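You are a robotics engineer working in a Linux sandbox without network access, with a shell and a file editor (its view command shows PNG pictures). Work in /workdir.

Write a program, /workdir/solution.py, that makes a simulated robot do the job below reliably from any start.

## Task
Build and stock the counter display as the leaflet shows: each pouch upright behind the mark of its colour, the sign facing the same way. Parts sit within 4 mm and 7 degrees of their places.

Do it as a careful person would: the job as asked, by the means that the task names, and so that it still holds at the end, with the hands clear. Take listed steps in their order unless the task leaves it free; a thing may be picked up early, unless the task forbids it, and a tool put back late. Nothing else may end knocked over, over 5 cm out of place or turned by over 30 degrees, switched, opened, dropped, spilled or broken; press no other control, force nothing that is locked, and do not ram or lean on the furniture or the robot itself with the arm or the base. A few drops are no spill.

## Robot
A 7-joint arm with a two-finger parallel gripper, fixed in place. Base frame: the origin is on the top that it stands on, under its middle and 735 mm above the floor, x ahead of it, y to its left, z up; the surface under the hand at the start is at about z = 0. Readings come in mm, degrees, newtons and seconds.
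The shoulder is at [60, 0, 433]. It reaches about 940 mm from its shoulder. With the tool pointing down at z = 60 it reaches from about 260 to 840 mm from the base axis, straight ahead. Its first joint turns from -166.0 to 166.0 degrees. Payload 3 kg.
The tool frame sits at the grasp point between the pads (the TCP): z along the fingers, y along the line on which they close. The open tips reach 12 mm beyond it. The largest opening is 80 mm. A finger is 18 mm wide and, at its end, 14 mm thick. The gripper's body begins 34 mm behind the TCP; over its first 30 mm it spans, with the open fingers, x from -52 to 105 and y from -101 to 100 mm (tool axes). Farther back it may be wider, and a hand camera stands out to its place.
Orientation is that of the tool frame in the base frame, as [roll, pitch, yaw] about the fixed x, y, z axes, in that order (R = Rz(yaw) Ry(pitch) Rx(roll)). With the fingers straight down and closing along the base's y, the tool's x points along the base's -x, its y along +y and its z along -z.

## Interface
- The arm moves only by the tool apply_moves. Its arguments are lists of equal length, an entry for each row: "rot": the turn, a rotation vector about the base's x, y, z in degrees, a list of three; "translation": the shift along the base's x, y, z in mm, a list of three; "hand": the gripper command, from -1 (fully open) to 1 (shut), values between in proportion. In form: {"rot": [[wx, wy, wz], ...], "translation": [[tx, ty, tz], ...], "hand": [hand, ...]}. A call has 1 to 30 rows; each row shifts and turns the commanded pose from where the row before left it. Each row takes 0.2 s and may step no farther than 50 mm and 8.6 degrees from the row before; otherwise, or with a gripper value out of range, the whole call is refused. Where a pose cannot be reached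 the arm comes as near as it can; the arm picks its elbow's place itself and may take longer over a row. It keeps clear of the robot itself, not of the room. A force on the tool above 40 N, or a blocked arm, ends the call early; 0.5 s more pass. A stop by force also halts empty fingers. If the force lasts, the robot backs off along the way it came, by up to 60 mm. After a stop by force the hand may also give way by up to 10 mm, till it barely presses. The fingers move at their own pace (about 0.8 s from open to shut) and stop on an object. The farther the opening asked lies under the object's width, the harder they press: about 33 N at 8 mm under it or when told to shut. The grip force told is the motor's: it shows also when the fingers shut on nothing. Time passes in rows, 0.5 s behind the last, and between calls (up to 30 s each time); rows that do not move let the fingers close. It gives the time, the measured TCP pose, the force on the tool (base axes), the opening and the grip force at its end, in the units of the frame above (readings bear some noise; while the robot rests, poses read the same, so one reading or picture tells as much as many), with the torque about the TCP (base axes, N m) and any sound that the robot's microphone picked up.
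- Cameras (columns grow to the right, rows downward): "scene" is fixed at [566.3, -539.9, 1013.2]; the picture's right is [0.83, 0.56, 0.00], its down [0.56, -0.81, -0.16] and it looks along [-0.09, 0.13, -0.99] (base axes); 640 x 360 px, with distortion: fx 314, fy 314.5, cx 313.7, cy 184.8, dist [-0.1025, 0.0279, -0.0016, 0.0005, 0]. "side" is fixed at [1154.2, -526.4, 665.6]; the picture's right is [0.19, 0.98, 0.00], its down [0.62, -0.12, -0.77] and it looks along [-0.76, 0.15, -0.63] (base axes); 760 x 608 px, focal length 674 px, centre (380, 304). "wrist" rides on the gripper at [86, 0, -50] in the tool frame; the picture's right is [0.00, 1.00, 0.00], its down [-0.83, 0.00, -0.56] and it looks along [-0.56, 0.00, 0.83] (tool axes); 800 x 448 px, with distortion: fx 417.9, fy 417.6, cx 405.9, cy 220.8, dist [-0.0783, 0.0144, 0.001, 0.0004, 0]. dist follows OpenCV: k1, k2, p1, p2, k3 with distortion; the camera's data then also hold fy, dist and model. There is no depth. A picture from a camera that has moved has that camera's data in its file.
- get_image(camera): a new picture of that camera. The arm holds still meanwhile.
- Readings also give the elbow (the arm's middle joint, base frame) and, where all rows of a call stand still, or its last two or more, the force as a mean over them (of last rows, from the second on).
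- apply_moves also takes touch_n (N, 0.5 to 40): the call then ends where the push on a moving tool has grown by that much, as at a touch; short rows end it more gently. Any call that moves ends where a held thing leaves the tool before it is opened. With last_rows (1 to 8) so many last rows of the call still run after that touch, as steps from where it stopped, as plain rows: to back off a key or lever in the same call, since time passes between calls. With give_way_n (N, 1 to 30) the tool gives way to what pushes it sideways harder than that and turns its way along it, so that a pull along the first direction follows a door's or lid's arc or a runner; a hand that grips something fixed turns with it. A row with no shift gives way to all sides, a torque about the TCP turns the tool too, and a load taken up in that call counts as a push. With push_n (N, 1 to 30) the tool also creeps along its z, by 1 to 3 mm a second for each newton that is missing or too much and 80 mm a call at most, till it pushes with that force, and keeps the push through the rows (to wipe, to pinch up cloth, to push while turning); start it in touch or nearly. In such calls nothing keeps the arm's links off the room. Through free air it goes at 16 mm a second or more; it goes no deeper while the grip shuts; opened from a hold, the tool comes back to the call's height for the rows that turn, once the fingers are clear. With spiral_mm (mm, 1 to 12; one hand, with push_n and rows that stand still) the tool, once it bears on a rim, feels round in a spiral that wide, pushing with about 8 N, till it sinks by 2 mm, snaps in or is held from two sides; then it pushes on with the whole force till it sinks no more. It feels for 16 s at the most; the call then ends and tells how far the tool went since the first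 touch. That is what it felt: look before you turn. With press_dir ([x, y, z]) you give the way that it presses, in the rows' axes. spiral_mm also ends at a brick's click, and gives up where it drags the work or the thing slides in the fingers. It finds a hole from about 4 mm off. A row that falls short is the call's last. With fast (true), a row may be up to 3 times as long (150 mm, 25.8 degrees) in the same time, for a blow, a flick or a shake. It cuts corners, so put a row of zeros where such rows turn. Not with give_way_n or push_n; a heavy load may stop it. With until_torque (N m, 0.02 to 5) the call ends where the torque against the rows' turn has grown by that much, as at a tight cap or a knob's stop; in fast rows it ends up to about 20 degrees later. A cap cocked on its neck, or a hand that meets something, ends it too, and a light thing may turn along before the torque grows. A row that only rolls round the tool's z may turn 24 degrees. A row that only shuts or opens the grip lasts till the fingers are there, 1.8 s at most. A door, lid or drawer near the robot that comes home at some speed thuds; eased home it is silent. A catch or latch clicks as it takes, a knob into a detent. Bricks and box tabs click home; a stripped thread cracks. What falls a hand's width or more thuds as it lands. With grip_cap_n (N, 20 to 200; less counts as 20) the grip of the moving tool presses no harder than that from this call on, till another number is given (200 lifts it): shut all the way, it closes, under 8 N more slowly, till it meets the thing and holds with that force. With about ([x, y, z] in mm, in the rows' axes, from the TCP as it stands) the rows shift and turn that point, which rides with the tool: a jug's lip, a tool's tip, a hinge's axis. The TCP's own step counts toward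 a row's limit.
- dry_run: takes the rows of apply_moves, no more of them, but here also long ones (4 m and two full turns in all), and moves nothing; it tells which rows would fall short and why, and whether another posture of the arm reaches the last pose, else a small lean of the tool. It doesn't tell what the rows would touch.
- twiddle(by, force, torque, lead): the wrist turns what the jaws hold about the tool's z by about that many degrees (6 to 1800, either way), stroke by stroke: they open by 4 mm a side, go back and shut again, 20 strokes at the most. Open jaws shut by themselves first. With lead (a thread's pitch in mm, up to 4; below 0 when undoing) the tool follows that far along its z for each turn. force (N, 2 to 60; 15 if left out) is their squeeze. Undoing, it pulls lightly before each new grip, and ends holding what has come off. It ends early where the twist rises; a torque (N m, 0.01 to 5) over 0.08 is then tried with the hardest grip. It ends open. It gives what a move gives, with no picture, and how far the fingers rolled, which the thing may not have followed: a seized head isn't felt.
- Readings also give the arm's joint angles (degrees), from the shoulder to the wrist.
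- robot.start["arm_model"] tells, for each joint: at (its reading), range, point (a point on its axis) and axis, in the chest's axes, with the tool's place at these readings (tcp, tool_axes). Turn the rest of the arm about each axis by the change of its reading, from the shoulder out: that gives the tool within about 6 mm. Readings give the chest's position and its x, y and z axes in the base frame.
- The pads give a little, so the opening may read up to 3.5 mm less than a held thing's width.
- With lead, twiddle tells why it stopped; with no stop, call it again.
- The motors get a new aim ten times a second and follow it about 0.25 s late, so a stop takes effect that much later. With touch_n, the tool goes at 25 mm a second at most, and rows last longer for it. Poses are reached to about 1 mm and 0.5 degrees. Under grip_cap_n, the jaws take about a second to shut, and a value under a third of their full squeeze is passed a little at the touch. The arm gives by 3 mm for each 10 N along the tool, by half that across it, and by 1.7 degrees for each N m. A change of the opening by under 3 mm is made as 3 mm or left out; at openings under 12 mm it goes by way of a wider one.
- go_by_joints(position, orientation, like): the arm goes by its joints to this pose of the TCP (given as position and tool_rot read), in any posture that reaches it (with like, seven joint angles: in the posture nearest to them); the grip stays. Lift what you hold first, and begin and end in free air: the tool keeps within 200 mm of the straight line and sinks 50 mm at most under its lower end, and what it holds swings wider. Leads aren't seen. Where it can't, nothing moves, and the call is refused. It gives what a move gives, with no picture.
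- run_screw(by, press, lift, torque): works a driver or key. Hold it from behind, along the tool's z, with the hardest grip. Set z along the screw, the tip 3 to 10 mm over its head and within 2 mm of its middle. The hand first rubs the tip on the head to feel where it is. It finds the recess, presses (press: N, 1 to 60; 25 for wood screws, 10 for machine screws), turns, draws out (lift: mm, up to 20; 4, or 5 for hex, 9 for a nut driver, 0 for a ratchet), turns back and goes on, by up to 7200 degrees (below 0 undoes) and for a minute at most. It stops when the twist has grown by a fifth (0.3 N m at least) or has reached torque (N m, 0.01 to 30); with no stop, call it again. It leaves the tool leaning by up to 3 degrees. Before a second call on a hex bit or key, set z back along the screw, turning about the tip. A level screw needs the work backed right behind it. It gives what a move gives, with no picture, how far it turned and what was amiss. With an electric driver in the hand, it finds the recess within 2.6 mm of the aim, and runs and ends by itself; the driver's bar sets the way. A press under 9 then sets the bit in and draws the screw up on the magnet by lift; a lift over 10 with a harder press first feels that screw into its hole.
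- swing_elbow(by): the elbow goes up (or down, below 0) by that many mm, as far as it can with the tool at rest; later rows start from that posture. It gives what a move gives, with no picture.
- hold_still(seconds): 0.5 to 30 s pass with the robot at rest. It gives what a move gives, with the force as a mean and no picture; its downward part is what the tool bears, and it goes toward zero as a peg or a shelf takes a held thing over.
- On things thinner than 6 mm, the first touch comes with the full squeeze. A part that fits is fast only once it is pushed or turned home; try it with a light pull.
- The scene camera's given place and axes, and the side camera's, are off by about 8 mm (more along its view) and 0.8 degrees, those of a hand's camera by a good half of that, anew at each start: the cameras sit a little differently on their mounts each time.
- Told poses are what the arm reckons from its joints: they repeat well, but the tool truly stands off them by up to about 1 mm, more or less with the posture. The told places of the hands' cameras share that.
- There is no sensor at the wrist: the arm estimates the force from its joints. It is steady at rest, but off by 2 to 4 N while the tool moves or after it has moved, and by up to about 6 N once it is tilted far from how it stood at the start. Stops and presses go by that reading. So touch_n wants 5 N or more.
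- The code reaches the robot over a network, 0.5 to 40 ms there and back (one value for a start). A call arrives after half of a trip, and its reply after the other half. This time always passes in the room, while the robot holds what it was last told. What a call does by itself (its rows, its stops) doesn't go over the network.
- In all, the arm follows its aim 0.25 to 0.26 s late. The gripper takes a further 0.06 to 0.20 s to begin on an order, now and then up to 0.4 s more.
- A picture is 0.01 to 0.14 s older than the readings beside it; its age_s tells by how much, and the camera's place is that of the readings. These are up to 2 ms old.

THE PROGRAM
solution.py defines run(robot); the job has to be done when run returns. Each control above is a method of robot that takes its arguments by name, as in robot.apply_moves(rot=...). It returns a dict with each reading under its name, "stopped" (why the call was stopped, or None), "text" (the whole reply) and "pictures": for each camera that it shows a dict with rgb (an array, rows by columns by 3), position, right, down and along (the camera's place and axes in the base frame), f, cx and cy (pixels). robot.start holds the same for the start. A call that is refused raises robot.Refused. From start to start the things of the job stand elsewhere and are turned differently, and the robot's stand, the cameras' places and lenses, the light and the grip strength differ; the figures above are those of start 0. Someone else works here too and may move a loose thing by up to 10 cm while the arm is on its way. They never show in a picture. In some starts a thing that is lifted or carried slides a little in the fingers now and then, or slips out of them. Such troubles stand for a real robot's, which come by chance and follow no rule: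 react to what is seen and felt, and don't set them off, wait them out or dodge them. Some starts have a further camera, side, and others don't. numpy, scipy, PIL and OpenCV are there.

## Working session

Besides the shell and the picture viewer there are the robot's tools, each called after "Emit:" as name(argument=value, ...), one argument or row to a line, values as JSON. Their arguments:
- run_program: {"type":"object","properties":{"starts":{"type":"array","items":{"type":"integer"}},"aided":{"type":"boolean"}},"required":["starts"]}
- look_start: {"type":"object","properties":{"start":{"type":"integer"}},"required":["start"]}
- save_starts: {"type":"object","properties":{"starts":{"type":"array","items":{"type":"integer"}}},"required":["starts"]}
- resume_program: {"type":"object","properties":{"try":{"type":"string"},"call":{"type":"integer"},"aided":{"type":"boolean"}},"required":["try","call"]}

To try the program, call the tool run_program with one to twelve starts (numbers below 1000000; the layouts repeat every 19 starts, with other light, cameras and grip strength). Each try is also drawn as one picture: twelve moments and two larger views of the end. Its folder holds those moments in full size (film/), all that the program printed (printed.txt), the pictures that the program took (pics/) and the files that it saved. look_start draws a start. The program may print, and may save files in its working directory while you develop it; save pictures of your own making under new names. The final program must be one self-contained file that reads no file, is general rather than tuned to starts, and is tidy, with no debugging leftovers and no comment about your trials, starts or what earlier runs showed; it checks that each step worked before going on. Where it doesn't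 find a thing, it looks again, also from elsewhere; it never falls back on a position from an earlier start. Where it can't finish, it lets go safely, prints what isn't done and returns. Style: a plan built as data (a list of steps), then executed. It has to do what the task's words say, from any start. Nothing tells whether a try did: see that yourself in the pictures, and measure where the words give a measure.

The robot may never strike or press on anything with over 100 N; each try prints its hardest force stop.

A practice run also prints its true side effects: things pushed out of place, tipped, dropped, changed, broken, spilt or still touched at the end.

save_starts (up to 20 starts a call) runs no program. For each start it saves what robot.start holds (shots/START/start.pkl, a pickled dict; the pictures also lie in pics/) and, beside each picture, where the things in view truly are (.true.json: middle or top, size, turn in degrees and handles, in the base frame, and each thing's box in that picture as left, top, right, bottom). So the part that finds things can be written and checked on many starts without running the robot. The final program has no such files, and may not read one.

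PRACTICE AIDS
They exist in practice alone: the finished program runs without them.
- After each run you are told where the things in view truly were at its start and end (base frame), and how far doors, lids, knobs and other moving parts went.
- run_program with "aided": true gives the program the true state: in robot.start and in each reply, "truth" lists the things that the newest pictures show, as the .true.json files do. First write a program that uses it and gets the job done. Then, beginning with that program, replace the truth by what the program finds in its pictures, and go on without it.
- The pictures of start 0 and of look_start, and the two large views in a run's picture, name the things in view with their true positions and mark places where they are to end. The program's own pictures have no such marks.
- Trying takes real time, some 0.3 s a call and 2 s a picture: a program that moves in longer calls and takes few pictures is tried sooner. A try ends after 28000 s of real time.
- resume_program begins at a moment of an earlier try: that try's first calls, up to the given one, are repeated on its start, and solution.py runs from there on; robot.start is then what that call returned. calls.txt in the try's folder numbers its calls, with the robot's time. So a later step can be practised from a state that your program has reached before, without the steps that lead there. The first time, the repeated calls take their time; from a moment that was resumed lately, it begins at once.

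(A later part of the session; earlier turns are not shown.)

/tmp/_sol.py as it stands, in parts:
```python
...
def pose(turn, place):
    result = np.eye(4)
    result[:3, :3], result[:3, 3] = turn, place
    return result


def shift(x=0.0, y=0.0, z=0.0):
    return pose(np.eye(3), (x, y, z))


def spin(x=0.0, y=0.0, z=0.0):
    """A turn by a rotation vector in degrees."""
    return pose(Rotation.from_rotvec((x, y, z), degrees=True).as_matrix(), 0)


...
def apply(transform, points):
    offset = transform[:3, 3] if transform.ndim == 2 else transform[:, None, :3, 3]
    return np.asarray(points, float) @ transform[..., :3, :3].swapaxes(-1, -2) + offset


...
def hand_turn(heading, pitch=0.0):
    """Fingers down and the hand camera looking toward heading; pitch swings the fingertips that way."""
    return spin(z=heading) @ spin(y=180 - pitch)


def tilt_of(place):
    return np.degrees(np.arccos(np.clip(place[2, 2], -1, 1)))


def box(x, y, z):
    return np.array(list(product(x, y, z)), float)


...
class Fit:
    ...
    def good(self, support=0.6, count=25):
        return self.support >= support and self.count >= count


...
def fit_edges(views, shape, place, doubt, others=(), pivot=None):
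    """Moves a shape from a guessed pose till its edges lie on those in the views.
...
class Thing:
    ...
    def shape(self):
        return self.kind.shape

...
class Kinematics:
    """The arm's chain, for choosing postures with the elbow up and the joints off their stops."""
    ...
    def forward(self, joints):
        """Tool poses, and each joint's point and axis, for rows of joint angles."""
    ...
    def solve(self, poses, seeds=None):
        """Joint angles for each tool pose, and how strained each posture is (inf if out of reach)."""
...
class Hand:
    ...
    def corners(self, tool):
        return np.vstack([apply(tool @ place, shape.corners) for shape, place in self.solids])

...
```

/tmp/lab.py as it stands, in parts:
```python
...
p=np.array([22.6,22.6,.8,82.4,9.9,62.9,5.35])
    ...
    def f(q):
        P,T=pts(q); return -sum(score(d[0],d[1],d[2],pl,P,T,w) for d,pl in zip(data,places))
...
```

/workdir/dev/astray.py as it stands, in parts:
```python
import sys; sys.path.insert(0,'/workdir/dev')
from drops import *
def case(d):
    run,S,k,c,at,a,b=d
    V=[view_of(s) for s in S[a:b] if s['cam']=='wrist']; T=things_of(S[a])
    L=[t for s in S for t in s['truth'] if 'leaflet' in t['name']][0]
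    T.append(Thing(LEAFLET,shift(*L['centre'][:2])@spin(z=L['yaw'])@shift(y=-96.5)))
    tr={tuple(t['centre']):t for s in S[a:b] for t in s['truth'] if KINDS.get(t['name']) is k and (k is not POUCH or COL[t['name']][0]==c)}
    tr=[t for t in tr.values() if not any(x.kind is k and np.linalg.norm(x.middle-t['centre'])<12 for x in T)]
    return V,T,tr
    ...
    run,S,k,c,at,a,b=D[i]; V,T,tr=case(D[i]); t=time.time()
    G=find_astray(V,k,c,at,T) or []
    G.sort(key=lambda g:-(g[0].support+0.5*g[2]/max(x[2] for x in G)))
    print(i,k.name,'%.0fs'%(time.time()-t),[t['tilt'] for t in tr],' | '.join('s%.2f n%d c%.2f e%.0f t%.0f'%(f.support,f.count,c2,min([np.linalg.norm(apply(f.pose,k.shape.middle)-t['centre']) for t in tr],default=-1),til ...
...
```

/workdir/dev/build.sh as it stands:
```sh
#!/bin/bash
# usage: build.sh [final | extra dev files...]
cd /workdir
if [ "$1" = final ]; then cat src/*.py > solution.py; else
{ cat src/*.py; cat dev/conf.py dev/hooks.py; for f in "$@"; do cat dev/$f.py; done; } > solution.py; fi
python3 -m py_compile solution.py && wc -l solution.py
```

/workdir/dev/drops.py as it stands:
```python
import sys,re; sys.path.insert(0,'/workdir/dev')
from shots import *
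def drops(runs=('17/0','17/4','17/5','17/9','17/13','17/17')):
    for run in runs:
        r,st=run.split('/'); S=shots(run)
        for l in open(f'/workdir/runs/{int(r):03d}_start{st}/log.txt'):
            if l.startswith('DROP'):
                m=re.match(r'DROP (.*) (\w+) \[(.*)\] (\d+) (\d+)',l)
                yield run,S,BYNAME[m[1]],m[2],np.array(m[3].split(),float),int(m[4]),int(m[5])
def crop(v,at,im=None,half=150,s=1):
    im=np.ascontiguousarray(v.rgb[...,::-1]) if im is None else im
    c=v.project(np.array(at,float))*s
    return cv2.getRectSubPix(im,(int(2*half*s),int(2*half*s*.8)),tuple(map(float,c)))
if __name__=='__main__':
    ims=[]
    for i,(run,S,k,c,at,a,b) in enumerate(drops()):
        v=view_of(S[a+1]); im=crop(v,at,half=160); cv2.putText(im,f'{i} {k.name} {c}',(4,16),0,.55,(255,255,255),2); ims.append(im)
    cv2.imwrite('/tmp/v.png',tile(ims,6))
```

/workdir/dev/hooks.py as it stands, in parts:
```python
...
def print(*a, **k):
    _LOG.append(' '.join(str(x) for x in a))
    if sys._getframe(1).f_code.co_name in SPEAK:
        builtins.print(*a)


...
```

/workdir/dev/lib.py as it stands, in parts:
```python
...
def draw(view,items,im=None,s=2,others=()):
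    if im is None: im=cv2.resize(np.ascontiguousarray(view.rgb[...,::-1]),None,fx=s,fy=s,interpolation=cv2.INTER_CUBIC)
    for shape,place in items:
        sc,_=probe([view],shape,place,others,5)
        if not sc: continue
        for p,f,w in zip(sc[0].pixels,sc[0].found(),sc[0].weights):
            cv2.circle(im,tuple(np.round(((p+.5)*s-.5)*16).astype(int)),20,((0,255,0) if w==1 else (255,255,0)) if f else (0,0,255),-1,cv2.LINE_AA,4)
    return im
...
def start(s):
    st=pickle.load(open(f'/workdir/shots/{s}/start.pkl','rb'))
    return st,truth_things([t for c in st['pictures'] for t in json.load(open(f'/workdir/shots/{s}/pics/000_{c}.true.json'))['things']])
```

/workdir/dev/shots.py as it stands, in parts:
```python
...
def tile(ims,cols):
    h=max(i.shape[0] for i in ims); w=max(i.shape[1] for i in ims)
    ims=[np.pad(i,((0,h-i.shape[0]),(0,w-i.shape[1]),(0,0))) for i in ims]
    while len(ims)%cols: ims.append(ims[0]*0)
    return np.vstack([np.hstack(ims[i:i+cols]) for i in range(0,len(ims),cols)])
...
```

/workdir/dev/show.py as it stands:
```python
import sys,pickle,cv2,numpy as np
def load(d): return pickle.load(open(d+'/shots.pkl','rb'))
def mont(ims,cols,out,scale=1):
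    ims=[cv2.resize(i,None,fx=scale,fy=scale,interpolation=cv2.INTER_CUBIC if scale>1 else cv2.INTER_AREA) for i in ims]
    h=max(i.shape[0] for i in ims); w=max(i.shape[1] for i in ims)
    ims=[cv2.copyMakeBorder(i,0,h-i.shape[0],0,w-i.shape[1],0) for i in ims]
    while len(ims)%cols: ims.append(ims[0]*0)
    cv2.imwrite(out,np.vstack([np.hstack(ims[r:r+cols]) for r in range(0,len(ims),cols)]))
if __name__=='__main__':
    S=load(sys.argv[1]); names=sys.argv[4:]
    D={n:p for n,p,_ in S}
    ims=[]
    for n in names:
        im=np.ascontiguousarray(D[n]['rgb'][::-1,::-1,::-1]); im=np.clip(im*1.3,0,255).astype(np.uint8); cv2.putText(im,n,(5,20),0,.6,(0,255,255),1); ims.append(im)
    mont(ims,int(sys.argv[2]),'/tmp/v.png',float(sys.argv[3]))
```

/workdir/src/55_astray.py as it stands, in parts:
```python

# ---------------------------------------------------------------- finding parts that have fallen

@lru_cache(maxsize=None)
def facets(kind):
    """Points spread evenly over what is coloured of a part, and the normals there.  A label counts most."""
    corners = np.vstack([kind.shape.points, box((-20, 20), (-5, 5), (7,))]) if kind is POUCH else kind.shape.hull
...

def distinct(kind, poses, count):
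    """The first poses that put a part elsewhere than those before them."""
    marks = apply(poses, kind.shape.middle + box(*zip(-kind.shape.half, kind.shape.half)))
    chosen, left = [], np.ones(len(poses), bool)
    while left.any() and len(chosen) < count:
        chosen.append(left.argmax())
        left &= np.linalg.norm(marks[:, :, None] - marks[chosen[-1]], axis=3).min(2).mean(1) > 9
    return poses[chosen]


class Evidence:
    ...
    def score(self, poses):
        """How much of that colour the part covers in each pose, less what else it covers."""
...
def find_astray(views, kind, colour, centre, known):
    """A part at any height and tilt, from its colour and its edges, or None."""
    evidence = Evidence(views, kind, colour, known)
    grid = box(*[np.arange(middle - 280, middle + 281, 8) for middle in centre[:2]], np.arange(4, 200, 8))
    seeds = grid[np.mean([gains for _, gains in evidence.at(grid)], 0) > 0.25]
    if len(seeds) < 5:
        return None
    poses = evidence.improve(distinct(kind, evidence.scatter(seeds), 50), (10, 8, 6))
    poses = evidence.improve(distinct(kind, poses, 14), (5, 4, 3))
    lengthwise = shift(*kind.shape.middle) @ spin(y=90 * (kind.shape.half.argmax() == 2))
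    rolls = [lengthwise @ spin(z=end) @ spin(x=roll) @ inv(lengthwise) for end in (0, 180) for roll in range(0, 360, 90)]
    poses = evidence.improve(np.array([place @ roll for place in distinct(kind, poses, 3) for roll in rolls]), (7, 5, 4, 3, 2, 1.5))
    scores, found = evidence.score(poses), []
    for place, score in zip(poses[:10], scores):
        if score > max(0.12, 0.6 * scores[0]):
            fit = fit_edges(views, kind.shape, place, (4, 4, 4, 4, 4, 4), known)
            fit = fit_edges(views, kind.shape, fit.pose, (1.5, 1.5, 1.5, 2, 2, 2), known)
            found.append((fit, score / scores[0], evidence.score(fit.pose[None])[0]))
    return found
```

```bash
cd /workdir; cat dev/lib.py | head -60; python3 - <<'E'
import sys; sys.path.insert(0,'/workdir/dev'); from ed import *
s=open('/workdir/dev/astray.py').read()
s=s.replace("G.sort(key=lambda g:-(g[0].support+0.5*g[2]/max(x[2] for x in G)))","mx=max([x[2] for x in G],default=1); G.sort(key=lambda g:-(g[0].support+0.5*g[2]/mx))")
open('/workdir/dev/astray.py','w').write(s)
E
dev/build.sh; (python3 dev/astray.py $(seq 0 16) > /tmp/a1.txt 2>&1 &  python3 dev/astray.py $(seq 17 33) > /tmp/a2.txt 2>&1; wait); cat /tmp/a1.txt /tmp/a2.txt
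```

```text
import glob,sys,pickle,time,json,types
_src=''.join(open(f).read() for f in sorted(glob.glob('/workdir/src/*.py')))
open('/tmp/_sol.py','w').write(_src)
exec(compile(_src,'/tmp/_sol.py','exec'))
np.set_printoptions(precision=2,suppress=True,linewidth=170)
from show import mont, load
def draw(view,items,im=None,s=2,others=()):
    if im is None: im=cv2.resize(np.ascontiguousarray(view.rgb[...,::-1]),None,fx=s,fy=s,interpolation=cv2.INTER_CUBIC)
    for shape,place in items:
        sc,_=probe([view],shape,place,others,5)
        if not sc: continue
        for p,f,w in zip(sc[0].pixels,sc[0].found(),sc[0].weights):
            cv2.circle(im,tuple(np.round(((p+.5)*s-.5)*16).astype(int)),20,((0,255,0) if w==1 else (255,255,0)) if f else (0,0,255),-1,cv2.LINE_AA,4)
    return im
def mkview(p,o,mount=None):
    v=View(p)
    if o.get('position') is not None:
        v.tool=pose(Rotation.from_euler('xyz',o['tool_rot'],degrees=True).as_matrix(),o['position']); v.opening=o['opening']
    if mount is not None: v.eye=v.told@mount
    return v
NS=types.SimpleNamespace
KINDS={'display base':BASE,'display side':SIDE,'blue step block':STEP,'pink rail':RAIL,'yellow sign board':SIGN,'chilli pouch':POUCH,'lime pouch':POUCH,'cheese pouch':POUCH}
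COL={'chilli pouch':('red',)*3,'lime pouch':('green',)*3,'cheese pouch':('yellow',)*3}
def truth_things(L):
    D={(t['name'],tuple(t['centre'])):t for t in L if t['name'] in KINDS}
    return [Thing(KINDS[t['name']],shift(*t['centre'][:2],t['foot_top_z'][0])@spin(z=t['yaw']),COL.get(t['name'])) for t in D.values()]
def start(s):
    st=pickle.load(open(f'/workdir/shots/{s}/start.pkl','rb'))
    return st,truth_things([t for c in st['pictures'] for t in json.load(open(f'/workdir/shots/{s}/pics/000_{c}.true.json'))['things']])
1802 solution.py
0 side 15s [90] s0.54 n380 c0.33 e18 t76 | s0.47 n377 c0.28 e13 t81 | s0.44 n355 c0.26 e10 t90 | s0.43 n437 c0.23 e11 t90
1 rail 14s [0] s0.83 n593 c0.15 e2 t180 | s0.83 n593 c0.15 e2 t180 | s0.82 n593 c0.15 e2 t180 | s0.89 n611 c0.13 e2 t0
2 pouch 9s [90] s0.75 n84 c0.73 e3 t93 | s0.73 n85 c0.72 e3 t90 | s0.71 n84 c0.72 e3 t91 | s0.69 n85 c0.71 e4 t91
3 pouch 8s [90, 0] s0.77 n78 c0.90 e3 t91 | s0.77 n78 c0.81 e3 t91 | s0.71 n77 c0.83 e4 t87 | s0.69 n77 c0.84 e3 t90
4 sign 15s [90] s0.86 n430 c1.31 e3 t90 | s0.86 n430 c1.31 e3 t90 | s0.86 n430 c1.30 e3 t90 | s0.87 n432 c1.26 e3 t90
5 step block 13s [0] s0.99 n848 c0.46 e1 t0 | s0.52 n565 c0.53 e12 t153 | s0.58 n481 c0.38 e7 t85 | s0.45 n676 c0.49 e11 t26
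6 step block 14s [78] s0.90 n594 c1.05 e1 t78 | s0.90 n594 c1.05 e1 t78 | s0.90 n594 c1.05 e1 t78 | s0.76 n438 c0.95 e1 t79
7 sign 15s [97] s0.94 n471 c1.23 e1 t97 | s0.94 n471 c1.23 e1 t97 | s0.94 n471 c1.23 e1 t97 | s0.94 n468 c1.22 e1 t97
8 pouch 8s [80] s0.93 n84 c0.68 e2 t76 | s0.88 n84 c0.60 e2 t76 | s0.87 n84 c0.61 e2 t76 | s0.67 n85 c0.57 e1 t76
9 pouch 8s [0] s0.67 n89 c0.68 e3 t1 | s0.65 n91 c0.68 e3 t1 | s0.64 n90 c0.61 e3 t2 | s0.59 n91 c0.64 e9 t3
10 side 11s [0] s0.88 n539 c0.26 e1 t0 | s0.53 n509 c0.31 e14 t1 | s0.39 n543 c0.26 e13 t122 | s0.35 n569 c0.21 e26 t10
11 rail 14s [0] s0.92 n502 c0.51 e1 t1 | s0.92 n505 c0.51 e1 t1 | s0.92 n502 c0.51 e1 t1 | s0.92 n498 c0.50 e1 t1
12 rail 13s [90, 92] s0.90 n437 c1.35 e1 t91 | s0.83 n327 c1.36 e2 t91 | s0.81 n434 c1.34 e1 t89 | s0.74 n435 c1.39 e19 t89
13 pouch 10s [90] s0.89 n80 c0.71 e1 t88 | s0.87 n80 c0.72 e1 t88 | s0.83 n80 c0.72 e1 t88 | s0.89 n80 c0.62 e1 t88
14 pouch 9s [90] s0.83 n80 c1.26 e2 t92 | s0.81 n80 c1.26 e2 t91 | s0.81 n80 c1.26 e2 t91 | s0.81 n80 c1.17 e2 t91
15 side 11s [91] s0.92 n412 c0.96 e1 t91 | s0.44 n400 c0.94 e5 t93 | s0.34 n389 c0.88 e37 t93 | s0.35 n384 c0.79 e32 t93
16 pouch 8s [86] s0.70 n71 c0.34 e8 t88 | s0.59 n80 c0.41 e4 t85 | s0.58 n76 c0.34 e10 t85 | s0.32 n78 c0.36 e9 t72
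17 step block 15s [90] s0.93 n394 c0.99 e1 t90 | s0.93 n394 c0.99 e1 t90 | s0.92 n394 c0.99 e1 t90 | s0.59 n526 c0.82 e15 t98
18 sign 18s [9] s0.95 n719 c0.81 e1 t9 | s0.95 n719 c0.81 e1 t9 | s0.96 n721 c0.80 e1 t9 | s0.95 n719 c0.81 e1 t9
19 pouch 9s [73] s0.74 n88 c0.64 e3 t71 | s0.72 n87 c0.65 e3 t71 | s0.74 n88 c0.62 e2 t71 | s0.73 n87 c0.59 e2 t71
20 pouch 8s [0] s0.44 n98 c0.57 e1 t4 | s0.37 n90 c0.58 e4 t6 | s0.36 n90 c0.54 e4 t6 | s0.36 n97 c0.44 e8 t2
21 side 15s [92] s0.92 n418 c1.06 e1 t92 | s0.56 n410 c1.01 e9 t95 | s0.34 n394 c1.00 e42 t97 | s0.38 n397 c0.90 e43 t93
22 rail 13s [90] s0.89 n449 c1.34 e1 t89 | s0.89 n449 c1.33 e1 t89 | s0.89 n446 c1.23 e1 t89 | s0.80 n444 c1.31 e1 t91
23 step block 15s [1] s0.99 n659 c0.72 e3 t1 | s0.99 n659 c0.72 e3 t1 | s0.99 n659 c0.72 e3 t1 | s0.84 n507 c0.69 e15 t179
24 sign 15s [0] s0.96 n627 c0.64 e2 t0 | s0.96 n627 c0.63 e2 t0 | s0.96 n625 c0.63 e2 t0 | s0.96 n627 c0.63 e2 t0
25 pouch 7s [101] s0.92 n76 c0.48 e4 t100 | s0.92 n76 c0.48 e4 t100 | s0.91 n76 c0.48 e4 t100 | s0.92 n76 c0.42 e4 t100
26 pouch 8s [0] s0.61 n98 c0.78 e3 t2 | s0.60 n98 c0.77 e3 t2 | s0.45 n104 c0.82 e7 t13 | s0.45 n103 c0.80 e7 t13
27 side 12s [99] s0.90 n376 c0.65 e3 t98 | s0.89 n353 c0.66 e3 t98 | s0.54 n384 c0.76 e10 t95 | s0.35 n366 c0.58 e37 t93
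28 rail 14s [90] s0.95 n396 c1.28 e3 t90 | s0.95 n396 c1.28 e3 t90 | s0.95 n398 c1.28 e3 t90 | s0.95 n397 c1.18 e3 t90
29 rail 14s [0] s0.96 n489 c0.29 e1 t0 | s0.96 n489 c0.29 e1 t0 | s0.96 n489 c0.27 e1 t0 | s0.86 n450 c0.32 e1 t180
30 rail 13s [0, 90] s0.92 n361 c1.45 e1 t90 | s0.92 n359 c1.45 e1 t90 | s0.92 n361 c1.44 e1 t90 | s0.92 n361 c1.44 e1 t90
31 pouch 7s [99] s0.99 n80 c0.36 e2 t96 | s0.99 n80 c0.33 e2 t96 | s0.37 n46 c0.40 e181 t82 | s0.15 n47 c0.42 e179 t95
32 pouch 8s [90] s0.88 n91 c0.77 e2 t88 | s0.89 n91 c0.77 e2 t88 | s0.87 n91 c0.78 e2 t89 | s0.88 n91 c0.69 e2 t88
33 side 11s [91] s0.44 n379 c0.80 e11 t91 | s0.36 n360 c0.83 e45 t99 | s0.33 n384 c0.82 e42 t87 | s0.38 n342 c0.72 e20 t88
```

```bash
cd /workdir; for r in 015_start7 015_start8 016_start17 016_start18; do echo == $r; grep -n -i -B4 -A3 "left the\|leaves\|slip" runs/$r/log.txt | cut -c1-230 | head -24; done; cat dev/ed.py
```

```text
== 015_start7
== 015_start8
34-    fit measure_grip ['side'] v[18] d=[ 0.15  0.55  0.09 -0.04  0.23  0.11] s=1.00 n=96 ends=0.67
35-    fit measure_grip ['side'] v[18] d=[-0.54  0.5   1.81 -0.06  0.24  0.16] s=0.99 n=98 ends=0.60
36-    fit measure_grip ['side'] v[18] d=[-0.29  0.51  1.2  -0.06  0.25  0.16] s=1.00 n=96 ends=0.67
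37-[71] t=143.0 seat left side
38:  [72] apply_moves t=144.7 p=[260.2, -250.7, 198.5] F=[0.7, -0.5, -1.2] o=0.0 j=[-56, 1, 1, 158, 19, 41, 19] stop=stopped in row 4: the held thing left the tool; the commande []
39:Setback: a move was stopped: stopped in row 4: the held thing left the tool; the commanded pose is now the measured one
40-[73] t=145.7 survey
41-EVENT     moved v19 call 77 display side [307.0, -242.0, 25.0] yaw -2.0 tilt 79 from [201.0, -222.0, 90.0] yaw -1.0
42-    fit spot_display ['base'] v[19] d=[ 0.06  0.22 -0.36 -0.09  0.05  0.03] s=0.98 n=409 ends=0.98
== 016_start17
285-    fit fit ['pouch'] v[128, 129] d=[-0.18  5.58 -0.44 -0.11 -0.06  0.46] s=0.65 n=69 ends=0.48
286-    fit fit ['pouch'] v[130] d=[-0.12  0.67 -0.26 -0.01  0.01  0.43] s=0.43 n=72 ends=0.21
287-    held chilli pouch v131 off [ 1.65 -0.22  0.8 ] tilt 0 o=1.1
288-[684] t=1145.8 seat front right pouch
289:  [686] go_by_joints t=1151.8 p=[419.4, -204.5, 397.8] F=[-1.4, -0.6, -0.4] o=0.0 j=[-30, -21, 0, 146, 0, 55, -68] stop=the held thing left the tool; the commanded pose is now the  []
290:Setback: a swing was stopped: the held thing left the tool; the commanded pose is now the measured one
291-[687] t=1152.7 survey
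292-EVENT     moved v132 call 690 chilli pouch [413.0, -259.0, 41.0] yaw -75.0 tilt 42 from [346.0, -335.0, 110.0] yaw -85.0
293-    fit spot_display ['base'] v[132] d=[ 0.26 -0.48 -0.39 -0.23 -0.31 -0.89] s=0.92 n=153 ends=0.87
== 016_start18
262-    fit fit ['pouch'] v[107, 108, 109] d=[-0.02  0.06 -0.56 -0.12 -0.02 -0.05] s=0.56 n=93 ends=0.51
263-    fit fit ['pouch'] v[107, 108, 109] d=[ 0.01  0.06 -0.54 -0.09  0.   -0.04] s=0.49 n=92 ends=0.47
264-    missing {'sign': 1} cpu 17.0
265-    lead [ 103.42 -353.17   39.86] of [(1.0, 103, -353)]
266:  [544] go_by_joints t=995.0 p=[465.8, -324.8, 412.9] F=[-1.0, -1.3, -1.1] o=0.0 j=[-34, 0, -5, 119, 2, 68, 10] stop=the held thing left the tool; the commanded pose is now the  []
267:Setback: a swing was stopped: the held thing left the tool; the commanded pose is now the measured one
268-[545] t=996.0 survey
269-EVENT     moved v110 call 548 cheese pouch [532.0, -341.0, 11.0] yaw 45.0 tilt 90 from [623.0, -359.0, 52.0] yaw 6.0
270-    fit spot_display ['base'] v[110] d=[-0.66  1.95 -0.26  0.23 -0.26  0.82] s=0.95 n=135 ends=0.95
def sub(f,a,b,n=1):
    f='/workdir/src/'+f if '/' not in f else f
    s=open(f).read(); assert s.count(a)>=1,(f,a); assert n==0 or s.count(a)==1,('many',f,a); open(f,'w').write(s.replace(a,b))
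def cut(f,a,b,new):
    """replace from the start of a up to (not including) b"""
    f='/workdir/src/'+f
    s=open(f).read(); i=s.index(a); j=s.index(b,i) if b else len(s); open(f,'w').write(s[:i]+new+s[j:])
```

```bash
cd /workdir; cat > /tmp/k.py <<'E'
import sys; sys.path.insert(0,'/workdir/dev')
from lib import *
st,_=start(0); K=Kinematics(st)
print(K.at,K.low,K.high); print(K.points); print(K.axes); print(K.tool)
for pitch in (0,45,55,65,75,90):
  for r in (450,600,750,900):
    for flip in (0,180):
      T=shift(r,0,140)@hand_turn(0,pitch)@spin(z=flip)
      j,s=K.solve([T]); _,p,a=K.forward(j)
      print(pitch,r,flip,j[0].round(),s.round(1),'j6',p[0,5].round(),'elbow',p[0,3].round(), 'cam',apply(T,(86,0,-50)).round())
E
python3 /tmp/k.py; ls runs/016_start0 runs/016_start0/film
```

```text
[-69.37   2.05  -0.89 128.85   0.02  49.06 -70.3 ] [-164.  -99. -164.    6. -164.  -33. -209.] [164.  99. 164. 174. 164. 179. 119.]
[[  59.9   -0.2  433. ]
 [  59.9   -0.2  433. ]
 [  63.9  -10.8  748.8]
 [  91.7  -88.4  745.9]
 [ 207.9 -412.5  556.8]
 [ 207.9 -412.5  556.8]
 [ 237.6 -495.4  449.8]]
[[ 0.    0.    1.  ]
 [ 0.94  0.35  0.  ]
 [ 0.01 -0.03  1.  ]
 [ 0.94  0.34 -0.  ]
 [ 0.25 -0.71 -0.65]
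 [ 0.94  0.34 -0.  ]
 [-0.   -0.   -1.  ]]
[[  -1.    -0.    -0.   237.6]
 [  -0.     1.    -0.  -495.4]
 [   0.    -0.    -1.   349.8]
 [   0.     0.     0.     1. ]]
0 450 0 [  0.  16.  -0. 156.  -0.   8.   0.] [0.] j6 [362.  -0. 347.] elbow [225.  -0. 715.] cam [364.   0. 190.]
0 450 180 [   0.   16.   -0.  156.   -0.    8. -180.] [0.] j6 [362.  -0. 347.] elbow [225.  -0. 715.] cam [536.   0. 190.]
0 600 0 [  0.  29.   0. 128.   0.  23.   0.] [0.] j6 [512.  -0. 347.] elbow [286.  -0. 669.] cam [514.   0. 190.]
0 600 180 [   0.   29.    0.  128.    0.   23. -180.] [0.] j6 [512.   0. 347.] elbow [286.  -0. 669.] cam [686.   0. 190.]
0 750 0 [ 0. 48.  0. 92.  0. 41.  0.] [0.] j6 [662.  -0. 347.] elbow [349.  -0. 585.] cam [664.   0. 190.]
0 750 180 [   0.   48.    0.   92.    0.   41. -180.] [0.] j6 [662.   0. 347.] elbow [349.  -0. 585.] cam [836.   0. 190.]
0 900 0 [-0. 77.  0. 35. -0. 67.  0.] [inf] j6 [773.  -0. 351.] elbow [386.  -0. 421.] cam [814.   0. 190.]
0 900 180 [   0.   77.    0.   35.   -0.   67. -180.] [inf] j6 [773.   0. 351.] elbow [386.  -0. 421.] cam [986.   0. 190.]
45 450 0 [  0.  44.  -0. 163.   0. -71.   0.] [inf] j6 [241.  -0. 224.] elbow [338.   0. 605.] cam [354.   0. 115.]
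45 450 180 [   0.   44.   -0.  163.    0.  -71. -180.] [inf] j6 [241.  -0. 224.] elbow [338.   1. 605.] cam [475.   0. 236.]
45 600 0 [  0.  42.  -0. 142.   0. -49.   0.] [inf] j6 [391.  -0. 224.] elbow [333.   0. 613.] cam [504.   0. 115.]
45 600 180 [   0.   42.   -0.  142.    0.  -49. -180.] [inf] j6 [391.  -0. 224.] elbow [333.   0. 613.] cam [625.   0. 236.]
45 750 0 [  0.  50.  -0. 114.   0. -29.   0.] [3.4] j6 [541.  -0. 224.] elbow [356.  -0. 571.] cam [654.   0. 115.]
45 750 180 [   0.   50.   -0.  114.    0.  -29. -180.] [3.4] j6 [541.   0. 224.] elbow [356.   0. 571.] cam [775.   0. 236.]
45 900 0 [ 0. 69. -0. 72.  0. -6.  0.] [0.] j6 [691.  -0. 224.] elbow [385.  -0. 469.] cam [804.   0. 115.]
45 900 180 [   0.   69.   -0.   72.    0.   -6. -180.] [0.] j6 [691.  -0. 224.] elbow [385.  -0. 469.] cam [925.   0. 236.]
55 450 0 [ 12.  54. -10. 159.   1. -87.  10.] [inf] j6 [231. -15. 188.] elbow [360.  50. 553.] cam [360.   0.  98.]
55 450 180 [  25.   57.  -20.  159.    1.  -87. -159.] [inf] j6 [233. -32. 192.] elbow [350. 104. 541.] cam [458.   0. 239.]
55 600 0 [  0.  49.  -0. 139.   0. -63.   0.] [inf] j6 [380.  -0. 187.] elbow [352.   0. 579.] cam [510.   0.  98.]
55 600 180 [   0.   49.   -0.  139.    0.  -63. -180.] [inf] j6 [380.  -0. 187.] elbow [352.   1. 579.] cam [608.   0. 239.]
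55 750 0 [  0.  55.  -0. 112.   0. -43.   0.] [inf] j6 [530.  -0. 187.] elbow [367.  -0. 544.] cam [660.   0.  98.]
55 750 180 [   0.   55.   -0.  112.    0.  -43. -180.] [inf] j6 [530.  -0. 187.] elbow [367.   0. 544.] cam [758.   0. 239.]
55 900 0 [  0.  73.  -0.  71.   0. -19.  -0.] [0.1] j6 [680.  -0. 187.] elbow [386.  -0. 448.] cam [810.   0.  98.]
55 900 180 [   0.   73.   -0.   71.    0.  -19. -180.] [0.1] j6 [680.   0. 187.] elbow [386.  -0. 448.] cam [908.   0. 239.]
65 450 0 [ 92. 113. -45. 160.  21. -78. 104.] [inf] j6 [272. -85. 247.] elbow [106. 271. 257.] cam [368.   0.  83.]
65 450 180 [ 93. 113. -45. 160.  21. -78. -76.] [inf] j6 [272. -85. 247.] elbow [106. 271. 257.] cam [441.   0. 239.]
65 600 0 [ 33.  64. -31. 135.   3. -75.  32.] [inf] j6 [381. -46. 160.] elbow [348. 135. 507.] cam [518.   0.  83.]
65 600 180 [  63.   95.  -58.  136.    6.  -73. -102.] [inf] j6 [405. -86. 211.] elbow [263. 247. 365.] cam [591.   0. 239.]
65 750 0 [  0.  61.  -0. 109.   0. -55.   0.] [inf] j6 [525.  -0. 148.] elbow [377.   0. 512.] cam [668.   0.  83.]
65 750 180 [   0.   61.   -0.  109.    0.  -55. -180.] [inf] j6 [525.  -0. 148.] elbow [377.   1. 512.] cam [741.   0. 239.]
65 900 0 [  0.  79.  -0.  66.   0. -30.   0.] [3.9] j6 [675.  -0. 148.] elbow [386.  -0. 414.] cam [818.   0.  83.]
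65 900 180 [   0.   79.   -0.   66.    0.  -30. -180.] [3.9] j6 [675.   0. 148.] elbow [386.   0. 414.] cam [891.   0. 239.]
75 450 0 [109. 121. -33. 159.  38. -65. 113.] [inf] j6 [259. -81. 226.] elbow [ 27. 235. 209.] cam [379.   0.  70.]
75 450 180 [123. 128. -27. 161.  34. -59. -54.] [inf] j6 [263. -72. 243.] elbow [-21. 193. 182.] cam [424.   0. 236.]
75 600 0 [ 68. 105. -56. 134.  23. -72.  83.] [inf] j6 [397. -87. 183.] elbow [231. 247. 305.] cam [529.   0.  70.]
75 600 180 [ 68. 105. -56. 134.  23. -72. -97.] [inf] j6 [397. -87. 183.] elbow [231. 247. 305.] cam [574.   0. 236.]
75 750 0 [ 46.  94. -57. 105.  13. -60.  63.] [inf] j6 [540. -79. 155.] elbow [327. 175. 367.] cam [679.   0.  70.]
75 750 180 [  46.   94.  -57.  105.   13.  -60. -117.] [inf] j6 [540. -78. 155.] elbow [327. 175. 367.] cam [724.   0. 236.]
75 900 0 [  0.  87.  -0.  55.   0. -38.   0.] [inf] j6 [677.  -0. 109.] elbow [379.  -0. 365.] cam [829.   0.  70.]
75 900 180 [   0.   87.   -0.   55.    0.  -38. -180.] [inf] j6 [677.  -0. 109.] elbow [379.   0. 365.] cam [874.   0. 236.]
90 450 0 [144. 129.  -7. 153.  66. -35. 112.] [inf] j6 [243. -82. 173.] elbow [-91. 124. 172.] cam [400.   0.  54.]
90 450 180 [155. 129.  -2. 156.  59. -28. -58.] [inf] j6 [243. -74. 187.] elbow [-116.   84.  171.] cam [400.   0. 226.]
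90 600 0 [ 77. 120. -52. 128.  50. -64.  83.] [inf] j6 [393. -87. 130.] elbow [179. 226. 230.] cam [550.   0.  54.]
90 600 180 [ 77. 120. -52. 128.  50. -64. -97.] [inf] j6 [393. -87. 130.] elbow [179. 226. 230.] cam [550.   0. 226.]
90 750 0 [ 48. 108. -60.  96.  39. -62.  60.] [inf] j6 [543. -76.  96.] elbow [305. 165. 295.] cam [700.   0.  54.]
90 750 180 [  48.  108.  -60.   96.   39.  -62. -120.] [inf] j6 [543. -76.  96.] elbow [305. 165. 295.] cam [700.   0. 226.]
90 900 0 [  0. 110.   0.  20.   0. -40.  -0.] [inf] j6 [675.  -0.  63.] elbow [329.  -0. 247.] cam [850.   0.  54.]
90 900 180 [   0.  110.   -0.   20.    0.  -40. -180.] [inf] j6 [675.   0.  63.] elbow [329.  -0. 247.] cam [850.   0. 226.]
runs/016_start0:
calls.txt
film
film.png
log.txt
pics
printed.txt
shots.pkl
solution.py

runs/016_start0/film:
00_0s.png
01_32s.png
02_66s.png
03_128s.png
04_186s.png
05_262s.png
06_414s.png
07_573s.png
08_745s.png
09_871s.png
10_1021s.png
11_1178s.png
```

```bash
cd /workdir; cat dev/inhand.py; timeout 500 python3 dev/inhand.py 2>&1 | tail -40
```

```text
"""true in-hand offsets relative to the planned grasp"""
import sys; sys.path.insert(0,'/workdir/dev')
from shots import *
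kind=sys.argv[1]
for run in sys.argv[2:]:
    S=shots(run); out=[]; grip=None
    for i,s in enumerate(S):
        if s['held'] and s['held'][0]==kind and s['truth'] and s['tool'] is not None:
            if s['stack'][1]=='take':
                grip=s['held'][1]; out.append([f"{run} v{i} g={grip[:3,3].round(0)}"])
            if grip is None: continue
            pl=s['tool']@inv(grip); want=apply(pl,BYNAME[kind].shape.middle)
            c=[t for t in s['truth'] if KINDS.get(t['name']) is BYNAME[kind]]
            if not c: continue
            t=min(c,key=lambda t:np.linalg.norm(want-t['centre']))
            off=pl[:3,:3].T@(t['centre']-want)
            tilt=np.degrees(np.arccos(pl[2,2]))
            if len(out[-1])<5: out[-1].append(f"{off[0]:4.1f} {off[1]:4.1f} {off[2]:4.1f} t{t['tilt']-tilt:2.0f}")
    for o in out: print(' | '.join(o))
Traceback (most recent call last):
  File "/workdir/dev/inhand.py", line 4, in <module>
    kind=sys.argv[1]
         ~~~~~~~~^^^
IndexError: list index out of range
```

```bash
cd /workdir; python3 - <<'E'
import sys; sys.path.insert(0,'/workdir/dev'); from ed import *
cut('55_astray.py',"    scores, found = evidence.score(poses), []",None,'''    scores, fits = evidence.score(poses), []
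    for doubt in (4, 8, 12):
        for place in distinct(kind, poses[scores > max(0.12, 0.6 * scores[0])], 10, 2) if scores[0] > 0.12 else ():
            fit = fit_edges(views, kind.shape, place, (doubt,) * 3 + (2 + doubt / 2,) * 3, known)
            fits.append(fit_edges(views, kind.shape, fit.pose, ADRIFT, known))
        if not fits or max(fit.support for fit in fits) > 0.8:
            break
    return [(fit, 0, evidence.score(fit.pose[None])[0]) for fit in fits]
''')
sub('55_astray.py','''def distinct(kind, poses, count):
    """The first poses that put a part elsewhere than those before them."""
    marks = apply(poses, kind.shape.middle + box(*zip(-kind.shape.half, kind.shape.half)))
''','''def distinct(kind, poses, count, apart=9):
    """The first poses that put a part elsewhere than those before them."""
    marks = apply(poses, kind.shape.corners[::3] if apart < 9 else kind.shape.middle + box(*zip(-kind.shape.half, kind.shape.half)))
''')
sub('55_astray.py',".min(2).mean(1) > 9",".min(2).mean(1) > apart")
sub('55_astray.py',"# ---------------------------------------------------------------- finding parts that have fallen\n","# ---------------------------------------------------------------- finding parts that have fallen\n\nADRIFT = (1.5, 1.5, 1.5, 2, 2, 2)\n\n")
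s=open('/workdir/dev/astray.py').read().replace('0.5*g[2]','0.25*g[2]'); open('/workdir/dev/astray.py','w').write(s)
E
(python3 dev/astray.py 0 1 9 16 > /tmp/a1.txt 2>&1 &  python3 dev/astray.py 20 26 33 19 > /tmp/a2.txt 2>&1; wait); cat /tmp/a1.txt /tmp/a2.txt
cat > /tmp/s.py <<'E'
import sys; sys.path.insert(0,'/workdir/dev')
from astray import *
D=list(drops()); ims=[]
for i in map(int,sys.argv[1:]):
    run,S,k,c,at,a,b=D[i]; V,T,tr=case(D[i]); P=pickle.load(open(f'/tmp/astray_{i}.pkl','rb'))
    for v in V[:3]:
        im=draw(v,[(k.shape,P[0])],None,2,T); ims.append(crop(v,tr[0]['centre'],im,130,2))
cv2.imwrite('/tmp/v.png',tile(ims,3))
E
python3 /tmp/s.py 0 33
```

```text
0 side 29s [90] s0.55 n369 c0.33 e12 t82 | s0.54 n380 c0.33 e18 t76 | s0.55 n161 c0.25 e10 t91 | s0.49 n378 c0.32 e20 t76
1 rail 14s [0] s0.89 n611 c0.13 e2 t0 | s0.89 n611 c0.12 e2 t0 | s0.88 n611 c0.12 e2 t0 | s0.88 n613 c0.12 e2 t0
9 pouch 10s [0] s0.67 n89 c0.68 e3 t1 | s0.68 n88 c0.65 e3 t2 | s0.67 n89 c0.65 e3 t2 | s0.65 n90 c0.68 e3 t2
16 pouch 8s [86] s0.76 n66 c0.30 e8 t92 | s0.78 n74 c0.21 e2 t86 | s0.70 n71 c0.34 e8 t88 | s0.68 n79 c0.35 e2 t86
20 pouch 11s [0] s0.45 n98 c0.55 e2 t4 | s0.44 n98 c0.57 e1 t4 | s0.43 n90 c0.56 e3 t4 | s0.40 n90 c0.57 e3 t3
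26 pouch 12s [0] s0.63 n98 c0.78 e3 t2 | s0.63 n98 c0.78 e3 t2 | s0.62 n98 c0.78 e3 t2 | s0.61 n98 c0.78 e3 t2
33 side 22s [91] s0.90 n359 c0.75 e1 t91 | s0.44 n379 c0.80 e11 t91 | s0.36 n360 c0.83 e45 t99 | s0.38 n342 c0.72 e20 t88
19 pouch 12s [73] s0.76 n87 c0.62 e3 t71 | s0.75 n87 c0.61 e3 t70 | s0.74 n88 c0.62 e2 t71 | s0.74 n88 c0.64 e3 t71
```

View /tmp/v.png

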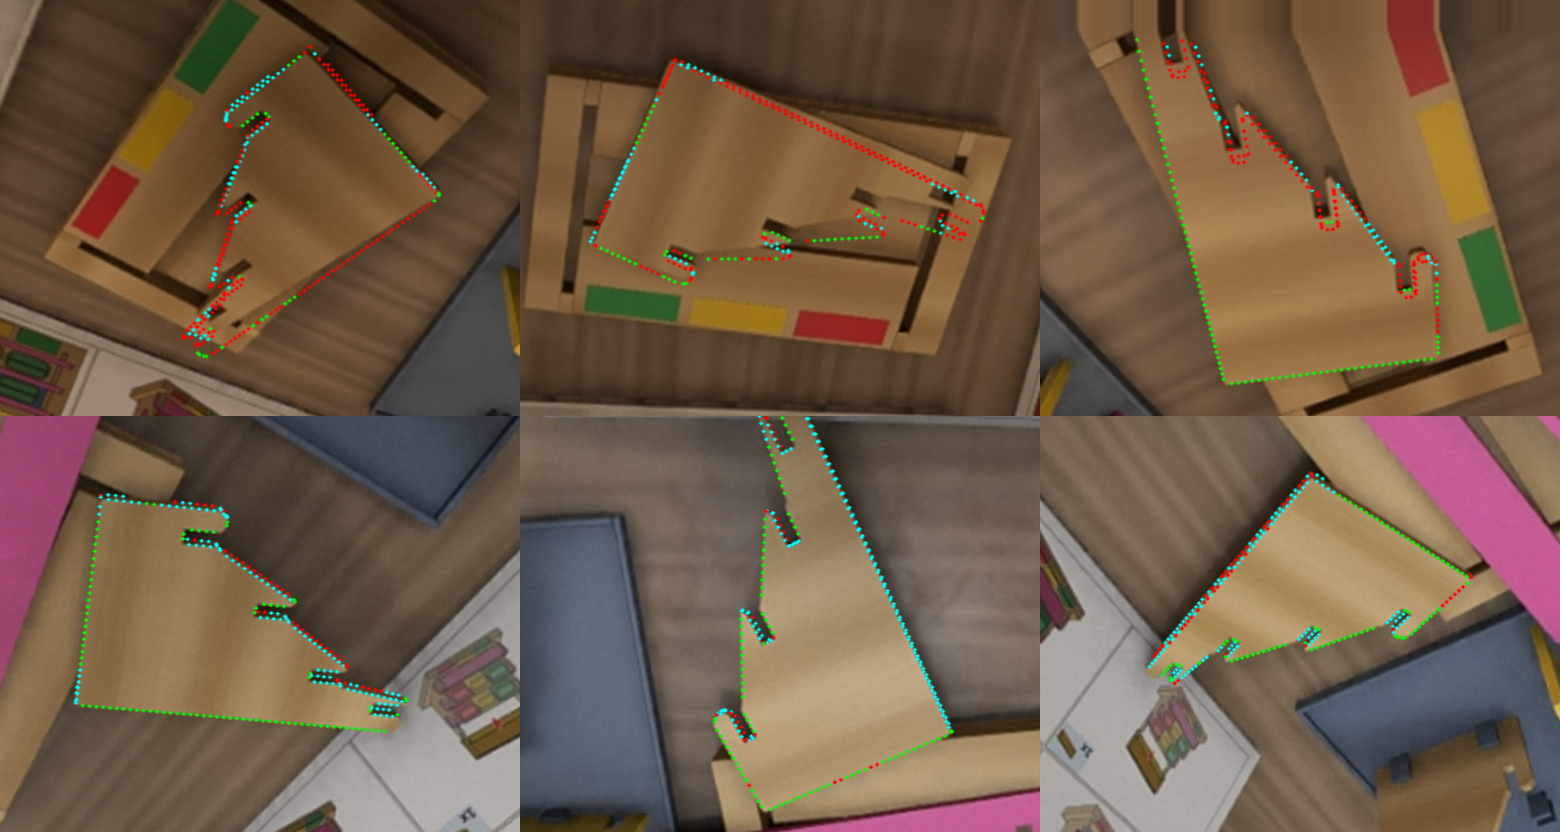

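```bash
cd /workdir; python3 - <<'E'
import sys; sys.path.insert(0,'/workdir/dev'); from ed import *
sub('55_astray.py','''def distinct(kind, poses, count, apart=9):
    """The first poses that put a part elsewhere than those before them."""
    marks = apply(poses, kind.shape.corners[::3] if apart < 9 else kind.shape.middle + box(*zip(-kind.shape.half, kind.shape.half)))
''','''def laid(kind, place):
    """A part turned about its middle till its steepest axis is plumb."""
    axis = place[:3, np.abs(place[2, :3]).argmax()]
    turn = np.degrees(np.cross(axis, (0, 0, np.sign(axis[2]))))
    middle = shift(*apply(place, kind.shape.middle))
    return middle @ spin(*turn) @ inv(middle) @ place


def distinct(kind, poses, count):
    """The first poses that put a part elsewhere than those before them."""
    marks = apply(poses, kind.shape.middle + box(*zip(-kind.shape.half, kind.shape.half)))
''')
sub('55_astray.py',".min(2).mean(1) > apart",".min(2).mean(1) > 9")
cut('55_astray.py',"    scores, fits = evidence.score(poses), []",None,'''    scores, fits = evidence.score(poses), []
    if scores[0] < 0.12:
        return None
    starts = poses[scores > 0.6 * scores[0]][:10]
    for doubt in (4, 8, 12, 6):
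        for place in starts:
            fit = fit_edges(views, kind.shape, place, (doubt,) * 3 + (2 + doubt / 2,) * 3, known)
            fit = fit_edges(views, kind.shape, fit.pose, ADRIFT, known)
            fits.append((fit.support + 0.2 * evidence.score(fit.pose[None])[0] / scores[0] - (fit.count < 40), fit))
        leaders = [fit for _, fit in sorted(fits, key=lambda fit: -fit[0])[:3]]
        if leaders[0].support > 0.8:
            break
        starts = [*poses[:3], *[fit.pose for fit in leaders], *[laid(kind, fit.pose) for fit in leaders]]
    return leaders[0] if leaders[0].good(kind.sure + 0.04, 40) else None
''')
sub('55_astray.py','"""A part at any height and tilt, from its colour and its edges, or None."""','"""The fit of a part at any height and tilt, from its colour and its edges, or None."""')
s=open('/workdir/dev/astray.py').read()
s=s[:s.index('    G=find_astray')]+'''    f=find_astray(V,k,c,at,T)
    print(i,k.name,'%.0fs'%(time.time()-t),[t['tilt'] for t in tr],f and 's%.2f n%d e%.0f t%.0f'%(f.support,f.count,min([np.linalg.norm(apply(f.pose,k.shape.middle)-t['centre']) for t in tr],default=-1),tilt_of(f.pose)),flush=True)
    pickle.dump([f and f.pose],open(f'/tmp/astray_{i}.pkl','wb'))
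'''
open('/workdir/dev/astray.py','w').write(s)
E
(python3 dev/astray.py $(seq 0 16) > /tmp/a1.txt 2>&1 &  python3 dev/astray.py $(seq 17 33) > /tmp/a2.txt 2>&1; wait); cat /tmp/a1.txt /tmp/a2.txt
```

```text
0 side 24s [90] s0.91 n406 e2 t90
1 rail 14s [0] s0.89 n611 e2 t0
2 pouch 13s [90] s0.76 n84 e3 t93
3 pouch 12s [90, 0] s0.81 n79 e2 t90
4 sign 15s [90] s0.86 n430 e3 t90
5 step block 13s [0] s0.99 n848 e1 t0
6 step block 12s [78] s0.90 n594 e1 t78
7 sign 14s [97] s0.94 n468 e1 t97
8 pouch 7s [80] s0.93 n84 e2 t76
9 pouch 12s [0] s0.70 n88 e3 t2
10 side 11s [0] s0.88 n539 e1 t0
11 rail 14s [0] s0.92 n502 e1 t1
12 rail 13s [90, 92] s0.90 n437 e1 t91
13 pouch 9s [90] s0.89 n80 e1 t88
14 pouch 9s [90] s0.83 n80 e2 t92
15 side 11s [91] s0.92 n412 e1 t91
16 pouch 10s [86] s0.82 n72 e5 t89
17 step block 14s [90] s0.93 n394 e1 t90
18 sign 19s [9] s0.96 n721 e1 t9
19 pouch 15s [73] s0.76 n87 e3 t70
20 pouch 13s [0] s0.46 n103 e2 t5
21 side 13s [92] s0.92 n418 e1 t92
22 rail 13s [90] s0.89 n449 e1 t89
23 step block 14s [1] s0.99 n659 e3 t1
24 sign 15s [0] s0.96 n627 e2 t0
25 pouch 7s [101] s0.92 n76 e4 t100
26 pouch 13s [0] s0.64 n98 e3 t2
27 side 12s [99] s0.90 n376 e3 t98
28 rail 14s [90] s0.95 n396 e3 t90
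29 rail 14s [0] s0.96 n489 e1 t0
30 rail 12s [0, 90] s0.92 n361 e1 t90
31 pouch 7s [99] s0.99 n80 e2 t96
32 pouch 8s [90] s0.89 n91 e2 t88
33 side 18s [91] s0.90 n359 e1 t91
```

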